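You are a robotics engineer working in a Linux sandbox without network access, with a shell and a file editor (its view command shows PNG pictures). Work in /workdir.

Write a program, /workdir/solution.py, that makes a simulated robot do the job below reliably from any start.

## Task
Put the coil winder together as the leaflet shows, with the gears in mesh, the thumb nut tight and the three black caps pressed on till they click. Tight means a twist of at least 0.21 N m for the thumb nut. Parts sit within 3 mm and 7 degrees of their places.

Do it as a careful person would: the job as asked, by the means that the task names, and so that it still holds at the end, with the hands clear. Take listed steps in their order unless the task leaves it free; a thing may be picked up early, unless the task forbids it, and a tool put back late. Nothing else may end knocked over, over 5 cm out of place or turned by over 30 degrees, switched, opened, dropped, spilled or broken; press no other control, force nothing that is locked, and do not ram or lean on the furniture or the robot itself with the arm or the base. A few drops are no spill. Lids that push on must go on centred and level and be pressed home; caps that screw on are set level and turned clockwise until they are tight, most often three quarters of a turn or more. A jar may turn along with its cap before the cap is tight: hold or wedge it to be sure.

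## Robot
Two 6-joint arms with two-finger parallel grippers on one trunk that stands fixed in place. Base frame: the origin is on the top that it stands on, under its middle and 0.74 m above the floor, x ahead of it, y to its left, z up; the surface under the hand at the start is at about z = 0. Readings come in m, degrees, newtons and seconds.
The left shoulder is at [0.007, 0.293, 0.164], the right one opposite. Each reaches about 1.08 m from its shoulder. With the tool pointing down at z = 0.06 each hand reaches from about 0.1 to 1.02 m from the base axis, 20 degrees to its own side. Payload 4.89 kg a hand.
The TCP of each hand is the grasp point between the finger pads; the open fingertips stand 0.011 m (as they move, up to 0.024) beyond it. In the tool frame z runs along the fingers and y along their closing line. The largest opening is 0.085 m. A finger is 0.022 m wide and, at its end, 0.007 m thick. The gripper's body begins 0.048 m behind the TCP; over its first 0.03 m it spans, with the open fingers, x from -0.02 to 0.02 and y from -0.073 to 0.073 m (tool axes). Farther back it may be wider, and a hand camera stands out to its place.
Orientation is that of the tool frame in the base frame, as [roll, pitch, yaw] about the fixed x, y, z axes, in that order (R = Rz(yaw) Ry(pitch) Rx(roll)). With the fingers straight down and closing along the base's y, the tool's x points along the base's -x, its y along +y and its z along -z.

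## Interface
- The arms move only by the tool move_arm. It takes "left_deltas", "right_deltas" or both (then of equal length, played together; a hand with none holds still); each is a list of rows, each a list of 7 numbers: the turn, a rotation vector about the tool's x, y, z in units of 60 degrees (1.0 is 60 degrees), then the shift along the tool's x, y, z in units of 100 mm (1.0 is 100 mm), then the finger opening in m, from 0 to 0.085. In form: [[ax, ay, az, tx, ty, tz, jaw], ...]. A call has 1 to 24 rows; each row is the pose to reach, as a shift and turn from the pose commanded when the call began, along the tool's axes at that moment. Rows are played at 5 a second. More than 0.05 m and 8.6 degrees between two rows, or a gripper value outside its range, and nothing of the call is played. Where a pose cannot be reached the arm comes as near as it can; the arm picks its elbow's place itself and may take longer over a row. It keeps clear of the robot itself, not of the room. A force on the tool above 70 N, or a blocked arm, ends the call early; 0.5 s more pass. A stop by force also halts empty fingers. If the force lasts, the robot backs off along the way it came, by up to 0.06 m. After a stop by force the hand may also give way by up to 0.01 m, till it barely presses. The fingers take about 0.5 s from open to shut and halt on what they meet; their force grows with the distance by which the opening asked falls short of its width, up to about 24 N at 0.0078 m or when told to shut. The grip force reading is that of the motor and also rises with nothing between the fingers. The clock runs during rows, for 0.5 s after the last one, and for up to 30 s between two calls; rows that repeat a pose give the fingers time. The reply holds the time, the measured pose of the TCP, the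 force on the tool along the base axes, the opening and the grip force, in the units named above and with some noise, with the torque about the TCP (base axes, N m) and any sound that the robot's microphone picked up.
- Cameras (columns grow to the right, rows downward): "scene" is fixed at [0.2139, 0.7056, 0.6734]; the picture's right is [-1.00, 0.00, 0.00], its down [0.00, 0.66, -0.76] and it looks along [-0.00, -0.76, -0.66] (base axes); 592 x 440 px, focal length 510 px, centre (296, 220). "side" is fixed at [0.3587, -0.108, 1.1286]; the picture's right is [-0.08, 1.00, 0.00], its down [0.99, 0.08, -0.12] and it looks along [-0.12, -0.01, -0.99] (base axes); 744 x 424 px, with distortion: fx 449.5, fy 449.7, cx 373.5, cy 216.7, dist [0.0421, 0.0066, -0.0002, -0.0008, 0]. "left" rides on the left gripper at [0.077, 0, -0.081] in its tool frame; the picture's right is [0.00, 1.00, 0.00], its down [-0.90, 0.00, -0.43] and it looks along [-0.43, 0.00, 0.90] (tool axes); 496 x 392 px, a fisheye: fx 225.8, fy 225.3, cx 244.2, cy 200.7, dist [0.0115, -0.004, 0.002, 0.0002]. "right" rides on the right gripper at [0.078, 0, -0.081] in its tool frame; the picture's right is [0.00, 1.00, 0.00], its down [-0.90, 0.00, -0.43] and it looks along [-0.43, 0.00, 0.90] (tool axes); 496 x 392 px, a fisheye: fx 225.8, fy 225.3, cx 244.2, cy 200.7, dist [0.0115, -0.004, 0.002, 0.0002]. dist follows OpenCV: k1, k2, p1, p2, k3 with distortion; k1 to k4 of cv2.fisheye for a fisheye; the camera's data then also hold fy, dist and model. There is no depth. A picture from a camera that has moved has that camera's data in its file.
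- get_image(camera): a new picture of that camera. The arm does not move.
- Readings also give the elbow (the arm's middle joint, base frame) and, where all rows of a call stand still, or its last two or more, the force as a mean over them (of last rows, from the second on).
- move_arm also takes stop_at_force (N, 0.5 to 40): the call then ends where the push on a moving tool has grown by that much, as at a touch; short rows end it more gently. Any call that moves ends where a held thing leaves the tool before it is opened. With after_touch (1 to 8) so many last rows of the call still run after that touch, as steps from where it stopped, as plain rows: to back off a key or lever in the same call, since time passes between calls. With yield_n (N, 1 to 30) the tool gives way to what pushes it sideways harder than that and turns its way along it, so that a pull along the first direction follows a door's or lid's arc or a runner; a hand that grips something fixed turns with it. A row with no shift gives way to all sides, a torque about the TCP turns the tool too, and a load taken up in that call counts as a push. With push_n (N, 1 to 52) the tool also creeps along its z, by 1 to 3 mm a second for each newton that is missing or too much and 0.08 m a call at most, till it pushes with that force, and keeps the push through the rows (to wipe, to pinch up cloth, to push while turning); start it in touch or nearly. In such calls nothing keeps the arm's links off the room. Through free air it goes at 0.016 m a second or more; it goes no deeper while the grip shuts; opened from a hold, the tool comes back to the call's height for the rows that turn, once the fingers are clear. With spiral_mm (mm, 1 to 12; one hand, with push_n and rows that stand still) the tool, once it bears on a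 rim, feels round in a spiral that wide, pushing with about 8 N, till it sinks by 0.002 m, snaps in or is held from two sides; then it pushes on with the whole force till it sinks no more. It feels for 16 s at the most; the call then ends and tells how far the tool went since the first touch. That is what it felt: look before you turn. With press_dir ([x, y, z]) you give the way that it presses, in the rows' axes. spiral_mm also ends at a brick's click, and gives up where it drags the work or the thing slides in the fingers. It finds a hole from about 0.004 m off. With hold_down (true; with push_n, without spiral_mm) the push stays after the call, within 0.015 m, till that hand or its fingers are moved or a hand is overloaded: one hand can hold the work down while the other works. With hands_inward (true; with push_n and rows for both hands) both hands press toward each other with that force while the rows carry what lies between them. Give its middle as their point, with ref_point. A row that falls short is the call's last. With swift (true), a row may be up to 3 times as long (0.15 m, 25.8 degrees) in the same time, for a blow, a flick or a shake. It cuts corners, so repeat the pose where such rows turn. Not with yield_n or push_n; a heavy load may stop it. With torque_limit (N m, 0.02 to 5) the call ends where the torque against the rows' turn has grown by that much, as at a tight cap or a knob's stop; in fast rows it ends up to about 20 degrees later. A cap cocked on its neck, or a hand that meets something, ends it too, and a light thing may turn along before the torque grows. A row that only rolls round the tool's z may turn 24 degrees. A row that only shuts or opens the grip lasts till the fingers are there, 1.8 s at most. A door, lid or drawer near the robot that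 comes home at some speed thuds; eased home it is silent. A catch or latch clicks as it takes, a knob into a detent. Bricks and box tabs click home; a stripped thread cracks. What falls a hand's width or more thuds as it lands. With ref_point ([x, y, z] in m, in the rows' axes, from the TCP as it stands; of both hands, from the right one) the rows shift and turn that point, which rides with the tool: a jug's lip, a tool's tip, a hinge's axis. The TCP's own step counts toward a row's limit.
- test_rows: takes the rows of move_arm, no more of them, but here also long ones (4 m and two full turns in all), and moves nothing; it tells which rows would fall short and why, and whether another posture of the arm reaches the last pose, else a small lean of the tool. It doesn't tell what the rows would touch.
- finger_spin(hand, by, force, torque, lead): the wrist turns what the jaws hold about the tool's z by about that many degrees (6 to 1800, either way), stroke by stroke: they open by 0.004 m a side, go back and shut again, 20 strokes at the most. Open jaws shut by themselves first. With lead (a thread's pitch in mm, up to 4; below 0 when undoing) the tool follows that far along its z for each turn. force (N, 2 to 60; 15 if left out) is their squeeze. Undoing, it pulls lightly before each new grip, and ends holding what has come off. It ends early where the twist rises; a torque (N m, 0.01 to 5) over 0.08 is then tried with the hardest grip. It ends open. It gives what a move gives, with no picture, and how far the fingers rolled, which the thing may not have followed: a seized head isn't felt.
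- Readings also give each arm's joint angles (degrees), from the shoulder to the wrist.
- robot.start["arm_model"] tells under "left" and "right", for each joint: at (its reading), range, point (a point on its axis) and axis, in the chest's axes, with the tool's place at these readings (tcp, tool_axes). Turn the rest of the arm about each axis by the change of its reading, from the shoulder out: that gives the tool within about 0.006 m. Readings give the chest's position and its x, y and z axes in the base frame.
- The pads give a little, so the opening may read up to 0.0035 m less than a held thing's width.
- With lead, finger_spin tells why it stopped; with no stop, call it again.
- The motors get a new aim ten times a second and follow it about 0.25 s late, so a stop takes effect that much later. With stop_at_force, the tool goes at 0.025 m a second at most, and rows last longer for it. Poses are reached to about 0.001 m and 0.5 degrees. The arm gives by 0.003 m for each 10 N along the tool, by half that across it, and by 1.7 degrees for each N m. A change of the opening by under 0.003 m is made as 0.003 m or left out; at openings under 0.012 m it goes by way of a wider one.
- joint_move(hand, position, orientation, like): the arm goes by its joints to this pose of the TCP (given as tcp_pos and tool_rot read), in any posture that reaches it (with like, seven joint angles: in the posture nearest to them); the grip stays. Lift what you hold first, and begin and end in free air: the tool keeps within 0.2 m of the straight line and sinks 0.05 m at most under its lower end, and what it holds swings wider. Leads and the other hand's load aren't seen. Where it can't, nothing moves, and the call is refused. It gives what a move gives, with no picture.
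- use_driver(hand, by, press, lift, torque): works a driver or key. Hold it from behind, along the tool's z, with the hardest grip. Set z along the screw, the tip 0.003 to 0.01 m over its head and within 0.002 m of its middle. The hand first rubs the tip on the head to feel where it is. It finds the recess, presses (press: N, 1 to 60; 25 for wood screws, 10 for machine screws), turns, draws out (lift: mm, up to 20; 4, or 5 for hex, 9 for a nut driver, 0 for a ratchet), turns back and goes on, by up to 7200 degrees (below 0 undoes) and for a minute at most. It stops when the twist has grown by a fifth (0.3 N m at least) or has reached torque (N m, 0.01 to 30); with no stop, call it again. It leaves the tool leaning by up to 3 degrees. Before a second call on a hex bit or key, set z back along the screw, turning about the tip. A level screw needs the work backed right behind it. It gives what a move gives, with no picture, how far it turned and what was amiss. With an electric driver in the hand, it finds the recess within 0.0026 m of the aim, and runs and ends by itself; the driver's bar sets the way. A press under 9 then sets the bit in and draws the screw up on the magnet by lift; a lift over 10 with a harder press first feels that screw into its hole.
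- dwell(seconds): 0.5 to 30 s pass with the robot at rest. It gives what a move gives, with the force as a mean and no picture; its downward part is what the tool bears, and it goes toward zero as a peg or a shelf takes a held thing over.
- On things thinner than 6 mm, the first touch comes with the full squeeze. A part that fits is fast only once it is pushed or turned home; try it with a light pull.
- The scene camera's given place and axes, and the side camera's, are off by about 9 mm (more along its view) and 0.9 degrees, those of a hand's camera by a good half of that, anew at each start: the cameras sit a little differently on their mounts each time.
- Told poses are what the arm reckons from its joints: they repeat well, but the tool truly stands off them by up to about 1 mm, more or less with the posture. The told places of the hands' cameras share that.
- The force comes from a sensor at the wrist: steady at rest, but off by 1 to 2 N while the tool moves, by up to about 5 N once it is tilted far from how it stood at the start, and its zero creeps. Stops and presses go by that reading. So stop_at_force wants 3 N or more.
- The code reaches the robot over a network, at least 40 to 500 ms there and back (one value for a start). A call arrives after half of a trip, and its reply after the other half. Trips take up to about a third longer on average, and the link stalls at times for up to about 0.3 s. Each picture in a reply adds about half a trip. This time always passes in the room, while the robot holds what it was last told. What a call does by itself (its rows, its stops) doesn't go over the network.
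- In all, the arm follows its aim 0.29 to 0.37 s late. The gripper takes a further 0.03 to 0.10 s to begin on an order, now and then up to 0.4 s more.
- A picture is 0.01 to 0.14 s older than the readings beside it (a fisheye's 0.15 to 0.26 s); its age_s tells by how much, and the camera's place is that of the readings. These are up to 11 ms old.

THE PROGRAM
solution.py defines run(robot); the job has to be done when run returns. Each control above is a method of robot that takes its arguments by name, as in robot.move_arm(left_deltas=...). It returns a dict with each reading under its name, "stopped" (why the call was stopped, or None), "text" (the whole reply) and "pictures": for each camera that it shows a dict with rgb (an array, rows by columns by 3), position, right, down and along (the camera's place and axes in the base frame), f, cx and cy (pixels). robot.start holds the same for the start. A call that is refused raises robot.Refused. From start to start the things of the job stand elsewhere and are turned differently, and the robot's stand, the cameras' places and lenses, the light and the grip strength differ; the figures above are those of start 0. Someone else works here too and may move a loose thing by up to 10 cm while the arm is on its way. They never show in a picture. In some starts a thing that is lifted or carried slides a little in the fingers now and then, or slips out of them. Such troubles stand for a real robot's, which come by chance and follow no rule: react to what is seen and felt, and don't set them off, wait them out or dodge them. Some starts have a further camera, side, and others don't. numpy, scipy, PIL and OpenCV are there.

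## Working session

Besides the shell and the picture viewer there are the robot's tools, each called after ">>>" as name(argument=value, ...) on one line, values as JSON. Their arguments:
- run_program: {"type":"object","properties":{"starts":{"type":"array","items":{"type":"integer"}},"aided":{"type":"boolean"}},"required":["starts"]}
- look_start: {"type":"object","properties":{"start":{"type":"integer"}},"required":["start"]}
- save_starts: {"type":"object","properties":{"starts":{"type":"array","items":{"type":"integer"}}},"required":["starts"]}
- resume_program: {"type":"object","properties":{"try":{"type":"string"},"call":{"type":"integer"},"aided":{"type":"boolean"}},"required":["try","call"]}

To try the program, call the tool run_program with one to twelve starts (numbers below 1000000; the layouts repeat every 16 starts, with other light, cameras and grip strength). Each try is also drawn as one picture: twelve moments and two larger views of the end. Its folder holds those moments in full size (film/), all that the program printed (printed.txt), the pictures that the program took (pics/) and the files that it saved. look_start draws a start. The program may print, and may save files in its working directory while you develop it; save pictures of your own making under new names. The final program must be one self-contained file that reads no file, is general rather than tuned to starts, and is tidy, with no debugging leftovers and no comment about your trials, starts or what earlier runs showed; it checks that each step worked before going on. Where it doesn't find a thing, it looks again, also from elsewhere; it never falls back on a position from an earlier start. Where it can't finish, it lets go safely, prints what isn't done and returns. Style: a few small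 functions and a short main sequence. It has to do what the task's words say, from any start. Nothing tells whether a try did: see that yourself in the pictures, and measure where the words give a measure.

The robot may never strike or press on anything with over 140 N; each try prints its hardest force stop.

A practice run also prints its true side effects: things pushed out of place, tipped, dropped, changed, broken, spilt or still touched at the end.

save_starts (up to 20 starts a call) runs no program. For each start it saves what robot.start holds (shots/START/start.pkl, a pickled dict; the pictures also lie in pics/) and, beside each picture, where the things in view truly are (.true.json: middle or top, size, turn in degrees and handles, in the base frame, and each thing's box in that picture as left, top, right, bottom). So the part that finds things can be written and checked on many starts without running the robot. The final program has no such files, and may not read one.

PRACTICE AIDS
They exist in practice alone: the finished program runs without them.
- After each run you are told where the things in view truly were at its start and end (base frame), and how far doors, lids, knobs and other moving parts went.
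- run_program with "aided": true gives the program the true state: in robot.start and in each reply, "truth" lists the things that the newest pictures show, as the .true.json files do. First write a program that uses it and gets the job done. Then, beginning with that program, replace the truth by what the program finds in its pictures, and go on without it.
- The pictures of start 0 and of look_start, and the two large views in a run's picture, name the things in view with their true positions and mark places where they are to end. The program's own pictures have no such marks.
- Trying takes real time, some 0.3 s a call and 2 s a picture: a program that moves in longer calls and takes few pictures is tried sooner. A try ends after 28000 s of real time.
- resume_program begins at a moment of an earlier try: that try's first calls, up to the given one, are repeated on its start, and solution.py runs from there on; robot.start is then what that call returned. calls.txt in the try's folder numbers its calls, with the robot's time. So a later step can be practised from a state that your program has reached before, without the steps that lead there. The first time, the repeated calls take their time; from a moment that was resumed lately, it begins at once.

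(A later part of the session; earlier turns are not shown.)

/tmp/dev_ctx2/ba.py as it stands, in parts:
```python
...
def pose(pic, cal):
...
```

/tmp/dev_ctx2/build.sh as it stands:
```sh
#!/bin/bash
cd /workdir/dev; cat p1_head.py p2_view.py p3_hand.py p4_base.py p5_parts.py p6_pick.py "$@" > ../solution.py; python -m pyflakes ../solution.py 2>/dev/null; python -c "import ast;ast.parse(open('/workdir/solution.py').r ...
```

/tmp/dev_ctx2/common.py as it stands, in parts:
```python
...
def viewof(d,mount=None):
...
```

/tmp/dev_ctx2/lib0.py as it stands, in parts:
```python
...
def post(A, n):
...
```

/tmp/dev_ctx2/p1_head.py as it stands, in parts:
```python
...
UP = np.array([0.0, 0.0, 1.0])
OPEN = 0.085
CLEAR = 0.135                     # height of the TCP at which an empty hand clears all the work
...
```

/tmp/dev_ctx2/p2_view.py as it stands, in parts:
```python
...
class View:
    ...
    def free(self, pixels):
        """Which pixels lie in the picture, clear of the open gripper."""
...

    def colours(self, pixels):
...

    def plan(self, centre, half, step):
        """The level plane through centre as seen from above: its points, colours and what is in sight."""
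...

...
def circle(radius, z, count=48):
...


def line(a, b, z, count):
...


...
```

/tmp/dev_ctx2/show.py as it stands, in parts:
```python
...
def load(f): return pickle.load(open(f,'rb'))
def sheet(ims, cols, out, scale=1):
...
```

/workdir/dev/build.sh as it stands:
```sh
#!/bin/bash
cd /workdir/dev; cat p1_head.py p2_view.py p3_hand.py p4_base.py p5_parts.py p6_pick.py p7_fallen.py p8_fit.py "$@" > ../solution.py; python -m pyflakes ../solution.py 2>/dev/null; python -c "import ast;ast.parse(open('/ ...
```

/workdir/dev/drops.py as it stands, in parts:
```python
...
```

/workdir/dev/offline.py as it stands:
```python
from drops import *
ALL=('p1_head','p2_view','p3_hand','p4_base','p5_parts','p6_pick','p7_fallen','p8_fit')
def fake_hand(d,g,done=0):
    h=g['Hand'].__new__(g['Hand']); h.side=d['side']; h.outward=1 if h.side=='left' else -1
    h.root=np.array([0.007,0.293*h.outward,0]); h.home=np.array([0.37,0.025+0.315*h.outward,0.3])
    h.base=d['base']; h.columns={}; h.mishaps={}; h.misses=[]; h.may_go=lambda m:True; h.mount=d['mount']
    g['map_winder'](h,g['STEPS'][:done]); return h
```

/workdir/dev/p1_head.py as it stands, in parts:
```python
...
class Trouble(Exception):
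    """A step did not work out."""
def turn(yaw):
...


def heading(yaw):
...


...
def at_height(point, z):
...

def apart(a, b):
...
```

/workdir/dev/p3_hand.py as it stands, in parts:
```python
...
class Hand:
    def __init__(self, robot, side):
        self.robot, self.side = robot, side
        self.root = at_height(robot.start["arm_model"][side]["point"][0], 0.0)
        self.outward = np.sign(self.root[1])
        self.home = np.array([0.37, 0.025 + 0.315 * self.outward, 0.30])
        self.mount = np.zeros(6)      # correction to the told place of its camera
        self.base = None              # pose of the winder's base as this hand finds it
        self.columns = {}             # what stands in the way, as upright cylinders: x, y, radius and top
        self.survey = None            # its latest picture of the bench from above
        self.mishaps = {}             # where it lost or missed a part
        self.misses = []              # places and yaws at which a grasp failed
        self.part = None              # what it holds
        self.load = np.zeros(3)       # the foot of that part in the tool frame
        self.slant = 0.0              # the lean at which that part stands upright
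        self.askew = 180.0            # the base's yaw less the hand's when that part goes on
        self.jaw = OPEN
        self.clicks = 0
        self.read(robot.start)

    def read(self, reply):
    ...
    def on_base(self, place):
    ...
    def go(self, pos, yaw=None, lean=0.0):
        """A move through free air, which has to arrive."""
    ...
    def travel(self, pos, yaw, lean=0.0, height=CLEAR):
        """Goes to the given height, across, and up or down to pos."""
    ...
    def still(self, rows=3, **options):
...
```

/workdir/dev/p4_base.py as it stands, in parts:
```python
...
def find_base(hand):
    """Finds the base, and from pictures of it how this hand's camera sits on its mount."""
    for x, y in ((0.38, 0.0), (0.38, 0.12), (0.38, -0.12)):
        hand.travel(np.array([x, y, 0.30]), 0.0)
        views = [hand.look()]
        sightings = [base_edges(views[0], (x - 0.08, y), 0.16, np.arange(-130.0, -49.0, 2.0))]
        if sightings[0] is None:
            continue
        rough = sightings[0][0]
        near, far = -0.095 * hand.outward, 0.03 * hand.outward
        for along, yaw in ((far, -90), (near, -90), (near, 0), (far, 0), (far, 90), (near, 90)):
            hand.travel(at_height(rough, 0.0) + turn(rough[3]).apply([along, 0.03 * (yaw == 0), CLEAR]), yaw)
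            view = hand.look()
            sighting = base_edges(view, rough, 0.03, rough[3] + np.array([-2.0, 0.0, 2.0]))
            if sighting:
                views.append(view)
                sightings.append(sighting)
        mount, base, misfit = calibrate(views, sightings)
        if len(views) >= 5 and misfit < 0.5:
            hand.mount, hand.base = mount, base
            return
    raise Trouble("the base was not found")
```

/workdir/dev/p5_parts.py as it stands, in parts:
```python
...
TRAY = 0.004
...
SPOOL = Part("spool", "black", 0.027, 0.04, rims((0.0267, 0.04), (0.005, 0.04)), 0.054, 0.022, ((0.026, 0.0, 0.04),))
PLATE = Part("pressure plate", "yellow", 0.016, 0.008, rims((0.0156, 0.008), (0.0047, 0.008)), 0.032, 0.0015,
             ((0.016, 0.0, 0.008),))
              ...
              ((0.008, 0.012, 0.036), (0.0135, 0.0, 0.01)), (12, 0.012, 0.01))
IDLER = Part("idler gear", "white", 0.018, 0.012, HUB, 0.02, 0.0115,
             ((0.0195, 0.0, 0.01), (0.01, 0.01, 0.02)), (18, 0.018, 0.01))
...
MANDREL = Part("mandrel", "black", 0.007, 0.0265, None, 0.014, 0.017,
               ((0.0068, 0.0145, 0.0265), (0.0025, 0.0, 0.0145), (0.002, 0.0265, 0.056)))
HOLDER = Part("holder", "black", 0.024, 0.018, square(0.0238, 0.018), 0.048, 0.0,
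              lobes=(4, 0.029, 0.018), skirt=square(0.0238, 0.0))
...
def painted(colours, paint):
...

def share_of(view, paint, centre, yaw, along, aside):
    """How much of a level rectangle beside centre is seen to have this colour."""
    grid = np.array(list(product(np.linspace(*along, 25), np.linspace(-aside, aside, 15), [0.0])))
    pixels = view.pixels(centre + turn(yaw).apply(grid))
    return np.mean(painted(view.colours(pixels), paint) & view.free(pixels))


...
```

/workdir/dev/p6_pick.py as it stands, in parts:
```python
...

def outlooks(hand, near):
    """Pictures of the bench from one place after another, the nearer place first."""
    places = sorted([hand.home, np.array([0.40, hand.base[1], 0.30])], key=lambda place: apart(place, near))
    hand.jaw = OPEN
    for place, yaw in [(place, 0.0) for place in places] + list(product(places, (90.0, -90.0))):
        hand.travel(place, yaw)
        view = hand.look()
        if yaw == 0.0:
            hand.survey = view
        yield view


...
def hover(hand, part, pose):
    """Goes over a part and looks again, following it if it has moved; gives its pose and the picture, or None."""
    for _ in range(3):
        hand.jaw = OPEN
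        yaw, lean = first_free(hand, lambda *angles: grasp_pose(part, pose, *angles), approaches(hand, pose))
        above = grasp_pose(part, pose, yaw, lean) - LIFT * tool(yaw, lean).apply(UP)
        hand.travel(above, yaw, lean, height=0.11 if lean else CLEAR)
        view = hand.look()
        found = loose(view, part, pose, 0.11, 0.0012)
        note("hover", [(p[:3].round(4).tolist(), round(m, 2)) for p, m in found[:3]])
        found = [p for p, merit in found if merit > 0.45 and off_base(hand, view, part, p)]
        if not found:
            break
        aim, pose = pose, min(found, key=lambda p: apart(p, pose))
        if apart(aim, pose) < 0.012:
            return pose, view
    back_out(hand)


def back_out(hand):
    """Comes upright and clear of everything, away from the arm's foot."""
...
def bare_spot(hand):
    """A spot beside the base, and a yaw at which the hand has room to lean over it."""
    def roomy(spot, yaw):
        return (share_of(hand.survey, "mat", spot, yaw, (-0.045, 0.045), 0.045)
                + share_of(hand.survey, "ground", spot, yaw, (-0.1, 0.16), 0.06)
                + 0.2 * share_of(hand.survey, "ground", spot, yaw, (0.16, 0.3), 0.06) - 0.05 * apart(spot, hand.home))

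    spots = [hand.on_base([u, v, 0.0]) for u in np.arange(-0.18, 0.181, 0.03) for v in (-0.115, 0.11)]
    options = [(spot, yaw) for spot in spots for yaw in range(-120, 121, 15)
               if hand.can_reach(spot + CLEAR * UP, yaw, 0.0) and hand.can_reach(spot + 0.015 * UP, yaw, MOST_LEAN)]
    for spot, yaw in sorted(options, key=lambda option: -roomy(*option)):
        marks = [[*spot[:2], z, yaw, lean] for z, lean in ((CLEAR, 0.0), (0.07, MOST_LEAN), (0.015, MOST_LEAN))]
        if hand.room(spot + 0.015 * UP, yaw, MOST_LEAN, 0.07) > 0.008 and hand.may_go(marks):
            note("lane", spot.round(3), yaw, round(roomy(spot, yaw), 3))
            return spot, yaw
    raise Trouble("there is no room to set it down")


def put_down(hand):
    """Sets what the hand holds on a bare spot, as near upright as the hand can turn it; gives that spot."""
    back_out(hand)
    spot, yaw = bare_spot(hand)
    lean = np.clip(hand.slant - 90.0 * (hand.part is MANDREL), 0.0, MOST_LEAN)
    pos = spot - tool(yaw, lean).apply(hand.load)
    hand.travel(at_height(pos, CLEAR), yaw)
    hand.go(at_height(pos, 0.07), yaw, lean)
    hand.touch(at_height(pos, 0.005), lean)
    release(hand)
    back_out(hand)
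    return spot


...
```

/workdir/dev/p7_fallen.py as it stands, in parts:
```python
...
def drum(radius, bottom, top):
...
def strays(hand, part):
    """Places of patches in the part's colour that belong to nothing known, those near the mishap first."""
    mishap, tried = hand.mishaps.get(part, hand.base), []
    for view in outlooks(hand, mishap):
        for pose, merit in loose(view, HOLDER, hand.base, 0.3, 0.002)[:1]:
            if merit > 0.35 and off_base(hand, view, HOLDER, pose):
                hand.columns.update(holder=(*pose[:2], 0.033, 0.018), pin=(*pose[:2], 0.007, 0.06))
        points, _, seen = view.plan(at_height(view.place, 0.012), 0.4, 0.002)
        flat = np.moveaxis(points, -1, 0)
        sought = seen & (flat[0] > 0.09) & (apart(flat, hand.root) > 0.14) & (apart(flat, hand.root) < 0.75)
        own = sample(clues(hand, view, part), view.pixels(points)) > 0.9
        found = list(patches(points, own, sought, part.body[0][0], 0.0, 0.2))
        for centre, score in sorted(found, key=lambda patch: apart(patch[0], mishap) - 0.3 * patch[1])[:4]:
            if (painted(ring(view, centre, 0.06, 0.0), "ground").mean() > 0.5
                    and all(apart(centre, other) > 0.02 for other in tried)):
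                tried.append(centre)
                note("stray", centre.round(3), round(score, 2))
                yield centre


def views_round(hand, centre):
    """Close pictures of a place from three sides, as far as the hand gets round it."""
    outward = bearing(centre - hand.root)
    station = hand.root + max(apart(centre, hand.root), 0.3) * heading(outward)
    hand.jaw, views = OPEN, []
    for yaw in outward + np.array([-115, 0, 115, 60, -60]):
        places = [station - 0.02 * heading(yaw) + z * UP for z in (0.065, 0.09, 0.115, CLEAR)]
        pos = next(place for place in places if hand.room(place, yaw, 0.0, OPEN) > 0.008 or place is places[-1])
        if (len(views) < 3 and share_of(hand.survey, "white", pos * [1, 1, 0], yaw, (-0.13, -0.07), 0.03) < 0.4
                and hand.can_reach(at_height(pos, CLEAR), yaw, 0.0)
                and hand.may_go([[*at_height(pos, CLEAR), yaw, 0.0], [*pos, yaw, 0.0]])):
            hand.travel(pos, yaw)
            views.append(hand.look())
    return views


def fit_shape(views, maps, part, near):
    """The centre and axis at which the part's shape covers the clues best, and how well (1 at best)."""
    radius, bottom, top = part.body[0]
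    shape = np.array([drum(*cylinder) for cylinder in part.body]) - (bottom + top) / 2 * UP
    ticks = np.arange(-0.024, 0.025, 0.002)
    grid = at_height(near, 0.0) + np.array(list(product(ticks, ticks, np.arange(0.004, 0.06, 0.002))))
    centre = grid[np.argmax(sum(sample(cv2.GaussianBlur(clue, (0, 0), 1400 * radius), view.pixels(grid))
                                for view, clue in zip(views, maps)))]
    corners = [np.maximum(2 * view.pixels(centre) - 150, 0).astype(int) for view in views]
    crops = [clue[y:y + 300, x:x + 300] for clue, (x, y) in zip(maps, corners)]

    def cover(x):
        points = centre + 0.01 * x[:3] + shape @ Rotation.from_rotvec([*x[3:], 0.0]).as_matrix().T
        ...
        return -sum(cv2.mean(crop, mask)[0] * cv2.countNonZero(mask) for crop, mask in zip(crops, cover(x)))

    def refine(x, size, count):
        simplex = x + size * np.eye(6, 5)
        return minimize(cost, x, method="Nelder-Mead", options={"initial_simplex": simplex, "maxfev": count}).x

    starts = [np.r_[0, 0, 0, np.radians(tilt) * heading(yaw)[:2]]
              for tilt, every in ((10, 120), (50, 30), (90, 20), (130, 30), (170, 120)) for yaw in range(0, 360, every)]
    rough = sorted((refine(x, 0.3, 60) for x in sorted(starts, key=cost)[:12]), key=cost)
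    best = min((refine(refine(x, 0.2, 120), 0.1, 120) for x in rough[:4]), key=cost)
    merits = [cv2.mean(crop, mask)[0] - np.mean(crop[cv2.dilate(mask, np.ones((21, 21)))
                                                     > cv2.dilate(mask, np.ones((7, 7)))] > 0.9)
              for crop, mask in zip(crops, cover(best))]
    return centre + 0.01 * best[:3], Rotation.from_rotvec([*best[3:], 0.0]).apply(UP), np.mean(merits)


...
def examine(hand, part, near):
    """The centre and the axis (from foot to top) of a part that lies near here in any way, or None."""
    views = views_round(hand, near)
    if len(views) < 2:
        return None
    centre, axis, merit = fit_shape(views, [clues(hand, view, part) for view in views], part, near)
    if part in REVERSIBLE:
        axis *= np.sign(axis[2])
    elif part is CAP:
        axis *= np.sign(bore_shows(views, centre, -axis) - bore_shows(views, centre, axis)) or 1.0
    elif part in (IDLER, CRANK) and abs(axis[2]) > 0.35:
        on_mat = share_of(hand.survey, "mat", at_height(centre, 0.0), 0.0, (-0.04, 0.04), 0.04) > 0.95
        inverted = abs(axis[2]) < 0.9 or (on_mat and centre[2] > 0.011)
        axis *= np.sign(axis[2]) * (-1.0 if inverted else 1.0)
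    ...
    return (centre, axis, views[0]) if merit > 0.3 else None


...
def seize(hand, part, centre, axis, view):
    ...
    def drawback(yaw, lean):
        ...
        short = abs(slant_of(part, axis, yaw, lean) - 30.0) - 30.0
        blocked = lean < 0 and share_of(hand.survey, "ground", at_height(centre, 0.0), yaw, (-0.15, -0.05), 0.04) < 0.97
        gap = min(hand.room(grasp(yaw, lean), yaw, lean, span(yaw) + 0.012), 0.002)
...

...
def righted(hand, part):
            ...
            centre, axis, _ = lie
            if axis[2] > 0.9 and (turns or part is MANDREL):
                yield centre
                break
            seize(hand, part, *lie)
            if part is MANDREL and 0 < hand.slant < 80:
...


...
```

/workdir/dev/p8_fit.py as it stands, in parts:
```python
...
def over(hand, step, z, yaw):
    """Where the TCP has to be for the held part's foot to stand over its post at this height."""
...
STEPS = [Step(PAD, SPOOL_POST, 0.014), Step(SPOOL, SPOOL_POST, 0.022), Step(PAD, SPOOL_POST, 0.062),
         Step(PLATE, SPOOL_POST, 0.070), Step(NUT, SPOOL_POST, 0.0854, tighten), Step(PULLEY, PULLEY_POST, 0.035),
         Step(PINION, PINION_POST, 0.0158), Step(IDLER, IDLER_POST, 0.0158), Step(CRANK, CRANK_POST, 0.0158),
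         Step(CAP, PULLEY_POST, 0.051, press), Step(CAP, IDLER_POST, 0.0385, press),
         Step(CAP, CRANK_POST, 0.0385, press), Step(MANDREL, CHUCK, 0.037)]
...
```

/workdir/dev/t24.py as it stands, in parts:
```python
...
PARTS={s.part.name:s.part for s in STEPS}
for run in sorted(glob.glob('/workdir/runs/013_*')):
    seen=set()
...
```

View /workdir/v/a.png

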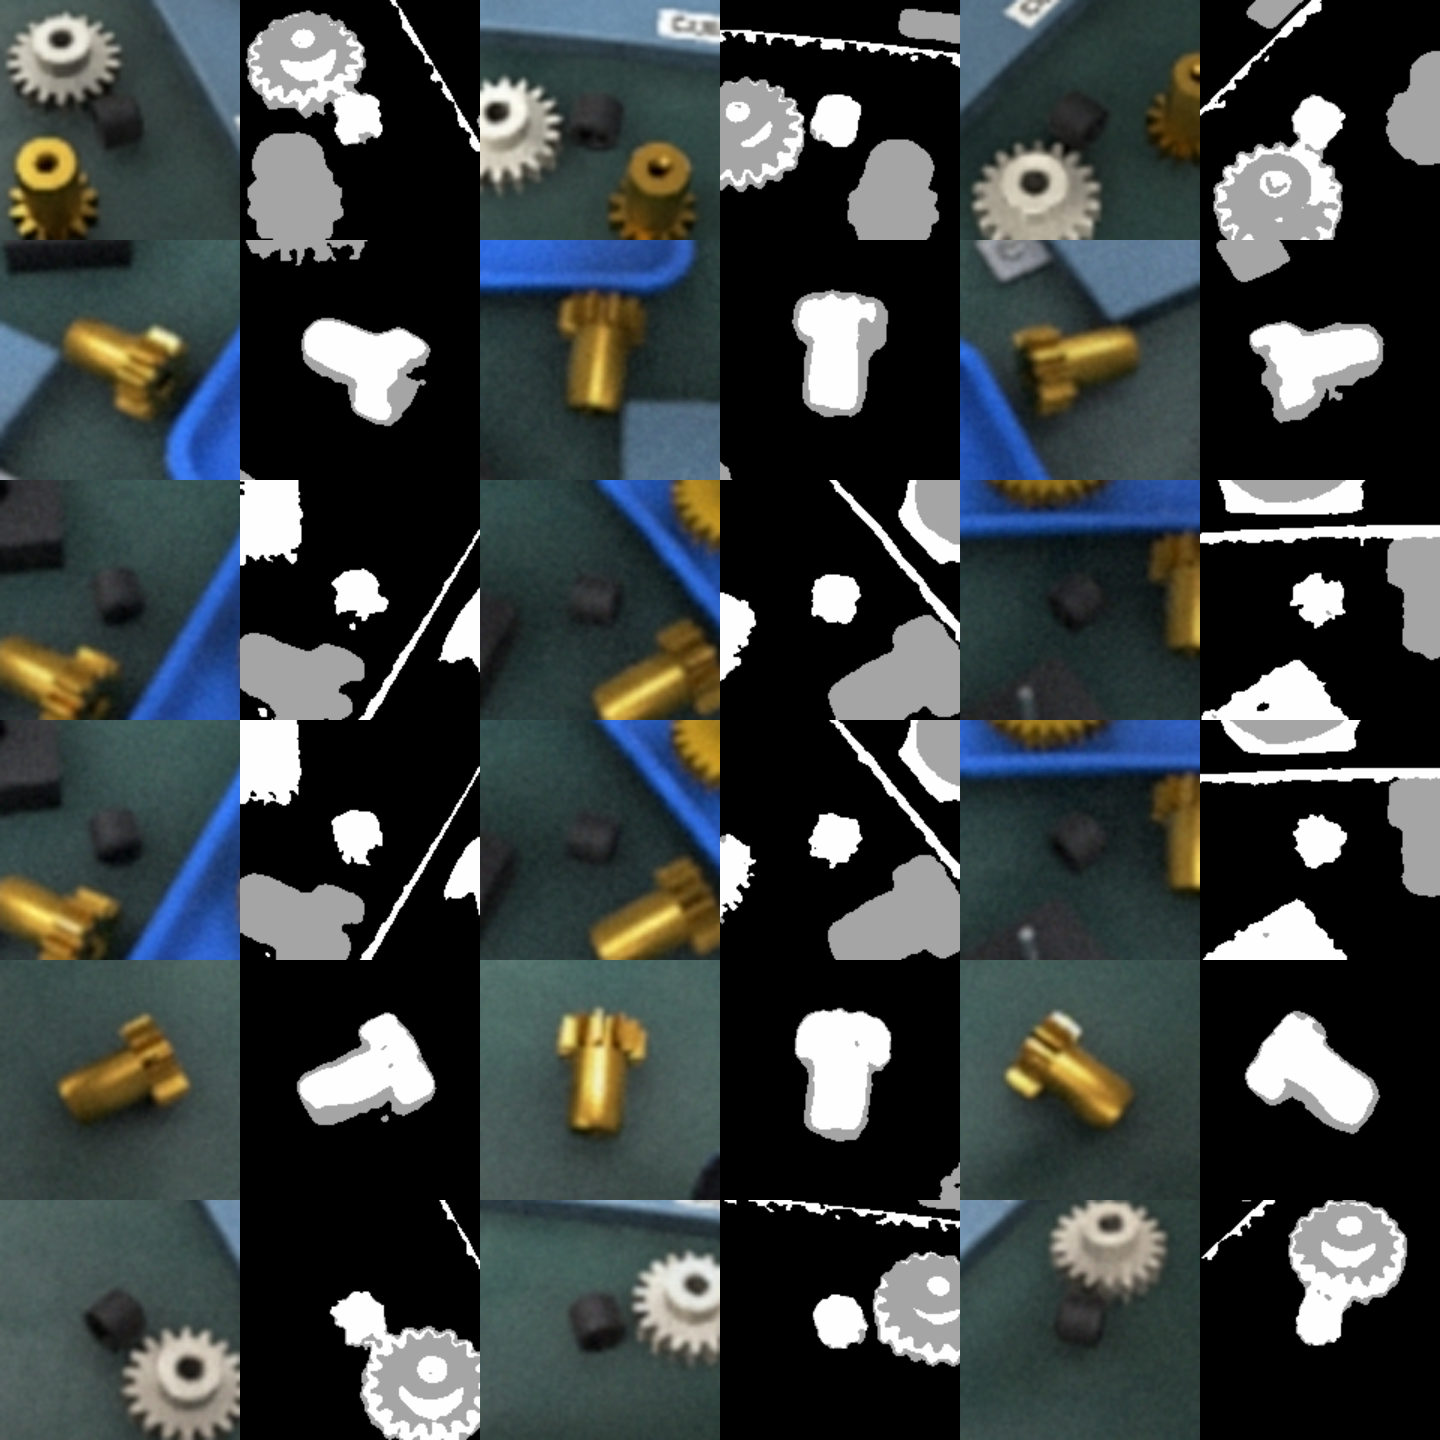

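```bash
cd /workdir/dev; python - <<'EOF'
s=open('p7_fallen.py').read()
s=s.replace('''    shape = np.array([drum(*cylinder) for cylinder in part.body]) - (bottom + top) / 2 * UP
''','''    middle = np.average([(a + b) / 2 for _, a, b in part.body], weights=[r * r * (b - a) for r, a, b in part.body])
    shape = np.array([drum(*cylinder) for cylinder in part.body]) - middle * UP
''')
s=s.replace('''    return centre + 0.01 * best[:3], Rotation.from_rotvec([*best[3:], 0.0]).apply(UP), np.mean(merits)
''','''    axis = Rotation.from_rotvec([*best[3:], 0.0]).apply(UP)
    return centre + 0.01 * best[:3] + ((bottom + top) / 2 - middle) * axis, axis, np.mean(merits)
''')
s=s.replace("sorted(starts, key=cost)[:12]), key=cost)","sorted(starts, key=cost)[:30]), key=cost)")
s=s.replace("for x in rough[:4]), key=cost)","for x in rough[:6]), key=cost)")
open('p7_fallen.py','w').write(s)
EOF
python t25.py | grep -v "cap \|few" | cut -c1-90
```

```text
start1 brake pa 3 tilt 0 -> 179 az 34 err [-0.7 -0.1  1. ] merit 0.89 1.3 at [0.358 0.211 
start1 spool 3 tilt 15 -> 15 az -105 err [-0.   0.1 -1.1] merit 0.84 1.3 at [0.337 0.3   0
start1 idler ge 3 tilt 0 -> 8 az 11 err [-0.2  0.4  0.4] merit 0.87 1.3 at [0.234 0.053 0.
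start1 crank ge 3 tilt 145 -> 145 az 109 err [ 0.1  0.7 -0.9] merit 0.91 1.4 at [ 0.384 -0
start1 mandrel 3 tilt 90 -> 91 az -52 err [ 1.9  6.5 -7.9] merit 0.39 1.1 at [ 0.329 -0.05
start5 brake pa 3 tilt 0 -> 176 az 30 err [-0.5 -0.1  2.4] merit 0.88 1.2 at [0.249 0.001 
start5 spool 3 tilt 0 -> 2 az 131 err [ 0.6 -0.7 -0.6] merit 0.83 1.3 at [0.335 0.128 0.02
start5 pressure 3 tilt 161 -> 16 az 123 err [-1.1 -0.1  0.9] merit 0.55 1.2 at [0.319 0.08
start5 guide pu 3 tilt 0 -> 177 az 12 err [0.7 0.9 3.5] merit 0.85 1.2 at [0.232 0.037 0.0
start5 chuck pi 3 tilt 101 -> 100 az 83 err [0.3 0.6 0.6] merit 0.76 1.2 at [ 0.39  -0.221
start5 crank ge 3 tilt 0 -> 9 az -36 err [ 2.1 -1.6  0.5] merit 0.82 1.4 at [ 0.437 -0.295
start5 mandrel 3 tilt 90 -> 91 az 3 err [ 0.5  0.1 -1. ] merit 0.45 1.3 at [ 0.437 -0.1   
start7 spool 3 tilt 9 -> 9 az -164 err [-0.4  0.1 -0.6] merit 0.94 1.3 at [0.377 0.282 0.0
start7 pressure 3 tilt 0 -> 19 az -103 err [ 0.1 -0.7  2. ] merit 0.77 1.1 at [0.333 0.239
start7 thumb nu 3 tilt 0 -> 45 az -64 err [ 2.6 -1.7  2.3] merit 0.6 1.1 at [0.328 0.24  0
start7 guide pu 3 tilt 0 -> 176 az 78 err [ 0.2 -0.3  1.4] merit 0.81 1.1 at [0.246 0.066 
start7 chuck pi 3 tilt 0 -> 1 az 30 err [-0.6 -0.3  1.5] merit 0.42 1.2 at [0.238 0.004 0.
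start7 idler ge 3 tilt 170 -> 171 az 22 err [-1.   0.3 -0.3] merit 0.67 1.2 at [ 0.258 -0.
start7 crank ge 3 tilt 17 -> 167 az 28 err [  5.1   6.1 -27.8] merit 0.76 1.4 at [ 0.276 -
start8 brake pa 3 tilt 160 -> 19 az 81 err [ 0.5 -0.5  0.3] merit 0.89 1.1 at [0.31  0.227
start8 spool 3 tilt 10 -> 9 az 0 err [ 0.3 -0.  -0.3] merit 0.81 1.3 at [0.454 0.27  0.028
start8 pressure 3 tilt 61 -> 61 az -95 err [-0.4  0.6  1.1] merit 0.57 1.1 at [0.376 0.195
start8 chuck pi 3 tilt 102 -> 94 az -162 err [-0.3 -0.2  0.7] merit 0.89 1.1 at [0.132 0.0
start8 idler ge 3 tilt 0 -> 9 az 32 err [0.1 0.5 1.6] merit 0.88 1.2 at [ 0.238 -0.004  0.
start8 mandrel 3 tilt 90 -> 91 az 64 err [ 0.9  0.4 -2.3] merit 0.53 1.1 at [ 0.45  -0.016
```

```bash
cd /workdir/dev; cat > t27.py <<'EOF'
from offline import *
use(*ALL)
def note(*a): print('   ',*a,end='')
ims=[]
for run in sorted(glob.glob('/workdir/runs/013_*')):
    seen=set()
    for f in sorted(glob.glob(run+'/*.pkl')):
        d=load(f)
        if 'outlooks' in d['who'] and (d['side'],d['tag']) in (('left','pressure plate'),('right','idler gear')) and d['tag'] not in seen:
            seen.add(d['tag'])
            h=fake_hand(d,globals(),[s.part.name for s in STEPS].index(d['tag'])); h.survey=v=viewof(d)
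            spot,yaw=bare_spot(h)
            pts,col,s=v.plan(np.array([0.35,0.15*h.outward,0]),0.4,0.002)
            im=(col*s[...,None]).astype(np.uint8)
            P=lambda p:tuple(((p[:2]-pts[0,0,:2])/0.002).round().astype(int).tolist())
            cv2.line(im,P(spot),P(spot+0.16*heading(yaw)),(255,0,255),2); cv2.circle(im,P(spot),8,(255,255,0),2); cv2.circle(im,P(h.root),20,(255,0,0),2)
            ims.append(im.transpose(1,0,2)[::-1,::-1][60:].copy())
    print('',run[-7:])
sheet(ims[:16],4,'/workdir/v/a.png')
EOF
python t27.py
```

```text
    lane [0.387 0.261 0.   ] -90 2.159    lane [0.388 0.14  0.   ] 60 2.05 start10
    lane [0.437 0.21  0.   ] -90 2.155    lane [ 0.212 -0.119  0.   ] -75 2.188 start11
    lane [0.436 0.21  0.   ] -90 2.162    lane [ 0.212 -0.12   0.   ] -75 2.175 start17
    lane [0.387 0.1   0.   ] 75 2.177    lane [0.387 0.1   0.   ] 75 2.134 _start2
    lane [0.387 0.26  0.   ] -90 2.156    lane [0.388 0.14  0.   ] 60 2.038 start26
    lane [0.437 0.211 0.   ] -90 2.103    lane [ 0.212 -0.119  0.   ] -75 2.172 _start3
    lane [0.437 0.211 0.   ] -90 2.164    lane [ 0.211 -0.12   0.   ] -75 2.16 start33
    lane [0.437 0.08  0.   ] 90 2.187    lane [0.438 0.08  0.   ] 90 2.168 _start5
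    lane [0.387 0.1   0.   ] 75 2.183    lane [ 0.387 -0.11   0.   ] -60 2.172 _start6
    lane [0.437 0.09  0.   ] 60 2.023    lane [ 0.436 -0.09   0.   ] -75 1.965 _start7
    lane [0.437 0.09  0.   ] 60 1.995    lane [ 0.437 -0.15   0.   ] -30 2.133 _start8
    lane [ 0.437 -0.09   0.   ] -75 2.068    lane [ 0.212 -0.12   0.   ] -75 2.177 _start9
```

View /workdir/v/a.png

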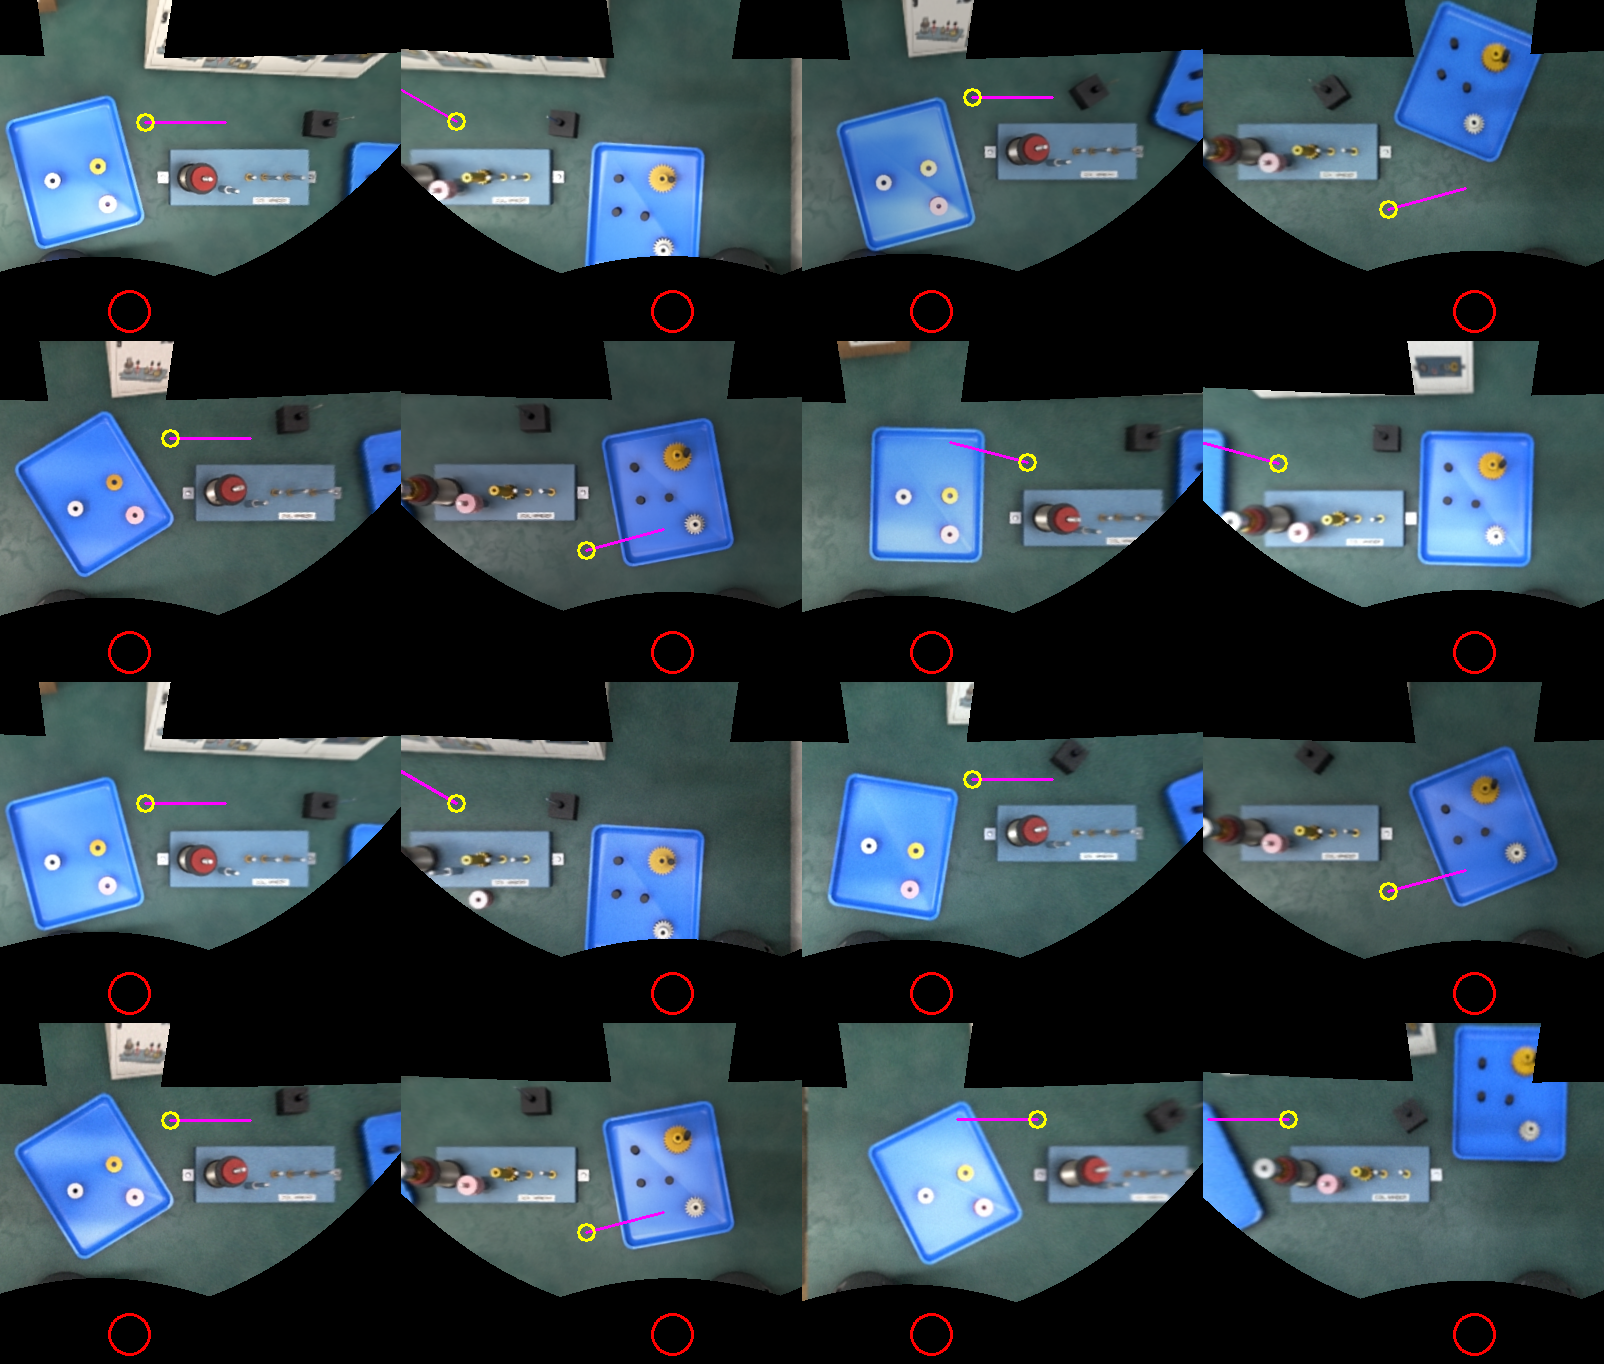

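```bash
cd /workdir/dev; python - <<'EOF'
def sub(f,*pairs):
    s=open(f).read()
    for a,b in zip(pairs[::2],pairs[1::2]):
        assert a in s,(f,a)
        s=s.replace(a,b)
    open(f,'w').write(s)
open('ed.py','w').write('''def sub(f,*pairs):
    s=open(f).read()
    for a,b in zip(pairs[::2],pairs[1::2]):
        assert a in s,(f,a)
        s=s.replace(a,b)
    open(f,'w').write(s)
''')
sub('p3_hand.py','''        self.survey = None            # its latest picture of the bench from above
''','''        self.surveys = []             # its pictures of the bench from above
''')
sub('p4_base.py','''            hand.mount, hand.base = mount, base
''','''            hand.mount, hand.base, hand.surveys = mount, base, views[:1]
''')
sub('p5_parts.py','''def share_of(view, paint, centre, yaw, along, aside):
    """How much of a level rectangle beside centre is seen to have this colour."""
    grid = np.array(list(product(np.linspace(*along, 25), np.linspace(-aside, aside, 15), [0.0])))
    pixels = view.pixels(centre + turn(yaw).apply(grid))
    return np.mean(painted(view.colours(pixels), paint) & view.free(pixels))
''','''def share_of(views, paint, centre, yaw, along, aside):
    """How much of a rectangle on the bench had this colour when it was last seen."""
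    grid = np.array(list(product(np.linspace(*along, 25), np.linspace(-aside, aside, 15), [0.0])))
    points, shown = at_height(centre, 0.0) + turn(yaw).apply(grid), False
    for view in views:
        pixels = view.pixels(points)
        shown = np.where(view.free(pixels), painted(view.colours(pixels), paint), shown)
    return np.mean(shown)
''')
sub('p6_pick.py','''            hand.survey = view
''','''            hand.surveys = [old for old in hand.surveys if apart(old.tcp, place) > 0.01] + [view]
''','''        return (share_of(hand.survey, "mat", spot, yaw, (-0.045, 0.045), 0.045)
                + share_of(hand.survey, "ground", spot, yaw, (-0.1, 0.16), 0.06)
                + 0.2 * share_of(hand.survey, "ground", spot, yaw, (0.16, 0.3), 0.06) - 0.05 * apart(spot, hand.home))
''','''        return (share_of(hand.surveys, "mat", spot, yaw, (-0.05, 0.09), 0.045) - 0.1 * apart(spot, hand.home)
                + share_of(hand.surveys, "ground", spot, yaw, (-0.1, 0.16), 0.06)
                - share_of(hand.surveys, "white", spot, yaw, (0.1, 0.3), 0.07))
''','''def put_down(hand):
    """Sets what the hand holds on a bare spot, as near upright as the hand can turn it; gives that spot."""
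    back_out(hand)
''','''def carry(hand, pos, yaw, lean):
    """Brings a load to pos, leaning the hand only once it is there."""
    back_out(hand)
    if abs(lean) > 2:
        hand.travel(at_height(pos, CLEAR), yaw)
    hand.travel(pos, yaw, lean)


def put_down(hand):
    """Sets what the hand holds on a bare spot, as near upright as the hand can turn it; gives that spot."""
    back_out(hand)
''','''    hand.travel(at_height(pos, CLEAR), yaw)
    hand.go(at_height(pos, 0.07), yaw, lean)
''','''    carry(hand, at_height(pos, max(pos[2] + 0.02, 0.045)), yaw, lean)
''')
sub('p7_fallen.py','share_of(hand.survey, "white", pos * [1, 1, 0],','share_of(hand.surveys, "white", pos,',
 'share_of(hand.survey, "mat", at_height(centre, 0.0),','share_of(hand.surveys, "mat", centre,',
 'share_of(hand.survey, "ground", at_height(centre, 0.0),','share_of(hand.surveys, "ground", centre,',
'''                hand.columns.update(holder=(*pose[:2], 0.033, 0.018), pin=(*pose[:2], 0.007, 0.06))
''','''                hand.columns["holder"] = (*pose[:2], 0.033, HOLDER.face)
                hand.columns["mandrel"] = (*pose[:2], 0.007, HOLDER.face if part is MANDREL else 0.06)
''','''            if axis[2] > 0.9 and (turns or part is MANDREL):
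                yield centre
                break
''','''            if axis[2] > (0.9 if turns else 0.96) and centre[2] - np.mean(part.body[0][1:]) < TRAY + 0.004:
                yield centre
''')
sub('p8_fit.py','''    back_out(hand)
    hand.travel(over(hand, step, step.post[2] + 0.012, yaw), yaw, hand.slant)
''','''    carry(hand, over(hand, step, step.post[2] + 0.012, yaw), yaw, hand.slant)
''')
sub('offline.py','h.columns={};','h.columns={}; h.surveys=[];')
sub('t27.py',"h.survey=v=viewof(d)","v=viewof(d); first=[e for e in map(load,sorted(glob.glob(run+'/*.pkl'))[:16]) if e['side']==d['side']][0]; h.surveys=[viewof(first,d['mount']),v]",
 "im=(col*s[...,None]).astype(np.uint8)","_,c0,s0=h.surveys[0].plan(np.array([0.35,0.15*h.outward,0]),0.4,0.002); im=np.where(s[...,None],col,c0*s0[...,None]).astype(np.uint8)",
 "sheet(ims[:16],4,'/workdir/v/a.png')","sheet(ims,6,'/workdir/v/a.png',0.6)")
EOF
python t27.py
cat > slip.py <<'EOF'
DROP = {}   # filled below: step index -> share of the way
_line_up = line_up
_dropped = set()
def line_up(hand, step):
    k = STEPS.index(step)
    rng = np.random.default_rng([int(abs(hand.robot.start['left_tcp_pos'][0]) * 1e4), k, SEED])
    if k in PLAN(hand) and k not in _dropped:
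        _dropped.add(k)
        back_out(hand)
        goal = at_height(hand.on_base(step.post), CLEAR)
        share = rng.uniform(0.0, 0.85)
        way = goal - hand.pos
        hand.go(hand.pos + way * share)
        poses = [(hand.pos + way / np.linalg.norm(way) * 0.025 * (i + 1), hand.rot) for i in range(2)]
        rows = hand.rows(poses)
        for r in rows[hand.side + '_deltas']: r[6] = min(hand.width + 0.004, OPEN)
        hand.read(hand.robot.move_arm(**rows))
        hand.still()
        note('DROP', step.part.name, hand.pos.round(3))
        raise Trouble('induced slip')
    _line_up(hand, step)
EOF
```

```text
    lane [0.387 0.261 0.   ] -90 1.939    lane [0.163 0.141 0.   ] 105 1.795 start10
    lane [0.437 0.21  0.   ] -90 1.961    lane [ 0.212 -0.119  0.   ] -75 1.977 start11
    lane [0.436 0.21  0.   ] -90 1.985    lane [ 0.212 -0.12   0.   ] 120 1.881 start17
    lane [0.387 0.04  0.   ] 60 1.941    lane [0.387 0.07  0.   ] 60 1.945 _start2
    lane [0.387 0.26  0.   ] -90 1.938    lane [0.388 0.14  0.   ] 60 1.786 start26
    lane [0.212 0.121 0.   ] -105 1.957    lane [ 0.212 -0.119  0.   ] 105 1.969 _start3
    lane [0.437 0.211 0.   ] -90 1.985    lane [ 0.211 -0.12   0.   ] 105 1.966 start33
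    lane [0.437 0.11  0.   ] -90 1.976    lane [ 0.213 -0.13   0.   ] 105 1.967 _start5
    lane [0.387 0.1   0.   ] 75 1.971    lane [0.387 0.1   0.   ] 75 1.956 _start6
    lane [0.212 0.12  0.   ] -105 1.936    lane [0.212 0.09  0.   ] 105 1.951 _start7
    lane [ 0.212 -0.03   0.   ] -105 1.944    lane [0.212 0.12  0.   ] 105 1.956 _start8
    lane [ 0.212 -0.03   0.   ] -105 1.954    lane [ 0.437 -0.09   0.   ] -75 1.955 _start9
```

View /workdir/v/a.png

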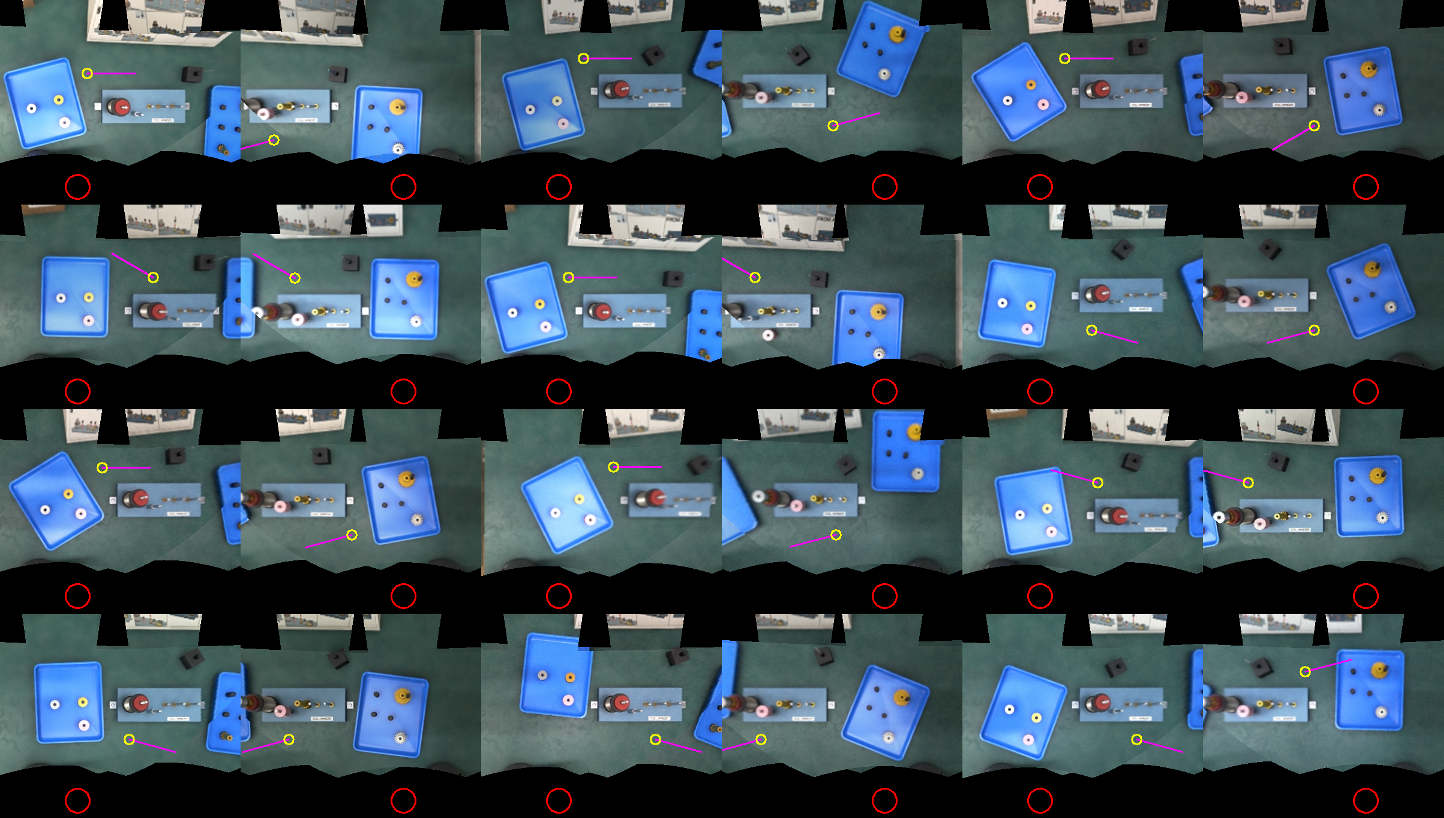

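```bash
cd /workdir/dev; python - <<'EOF'
from ed import sub
sub('p6_pick.py','for v in (-0.115, 0.11)]','for v in (-0.125, -0.11, 0.11)]','for yaw in range(-120, 121, 15)','for yaw in (-105, -90, -75, 75, 90, 105)',
 '- share_of(hand.surveys, "white"','- 3 * share_of(hand.surveys, "white"')
EOF
python t27.py; ./build.sh spy.py
```

```text
    lane [0.387 0.261 0.   ] -90 1.939    lane [ 0.388 -0.1    0.   ] -75 1.733 start10
    lane [0.202 0.12  0.   ] -90 1.972    lane [ 0.217 -0.119  0.   ] -75 1.977 start11
    lane [0.436 0.21  0.   ] -90 1.985    lane [ 0.437 -0.09   0.   ] -75 1.787 start17
    lane [0.387 0.1   0.   ] 75 1.912    lane [0.387 0.1   0.   ] 75 1.86 _start2
    lane [0.387 0.26  0.   ] -90 1.938    lane [ 0.387 -0.1    0.   ] -75 1.72 start26
    lane [0.202 0.121 0.   ] -90 1.972    lane [ 0.202 -0.119  0.   ] 105 1.965 _start3
    lane [0.437 0.211 0.   ] -90 1.985    lane [ 0.201 -0.12   0.   ] 90 1.973 start33
    lane [0.437 0.11  0.   ] -90 1.976    lane [0.438 0.08  0.   ] 90 1.962 _start5
    lane [0.387 0.1   0.   ] 75 1.971    lane [0.387 0.1   0.   ] 75 1.956 _start6
    lane [0.202 0.12  0.   ] -90 1.972    lane [0.202 0.09  0.   ] 105 1.953 _start7
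    lane [0.202 0.12  0.   ] -90 1.97    lane [0.202 0.03  0.   ] 90 1.964 _start8
    lane [0.202 0.12  0.   ] -90 1.972    lane [ 0.202 -0.12   0.   ] 90 1.976 _start9
```

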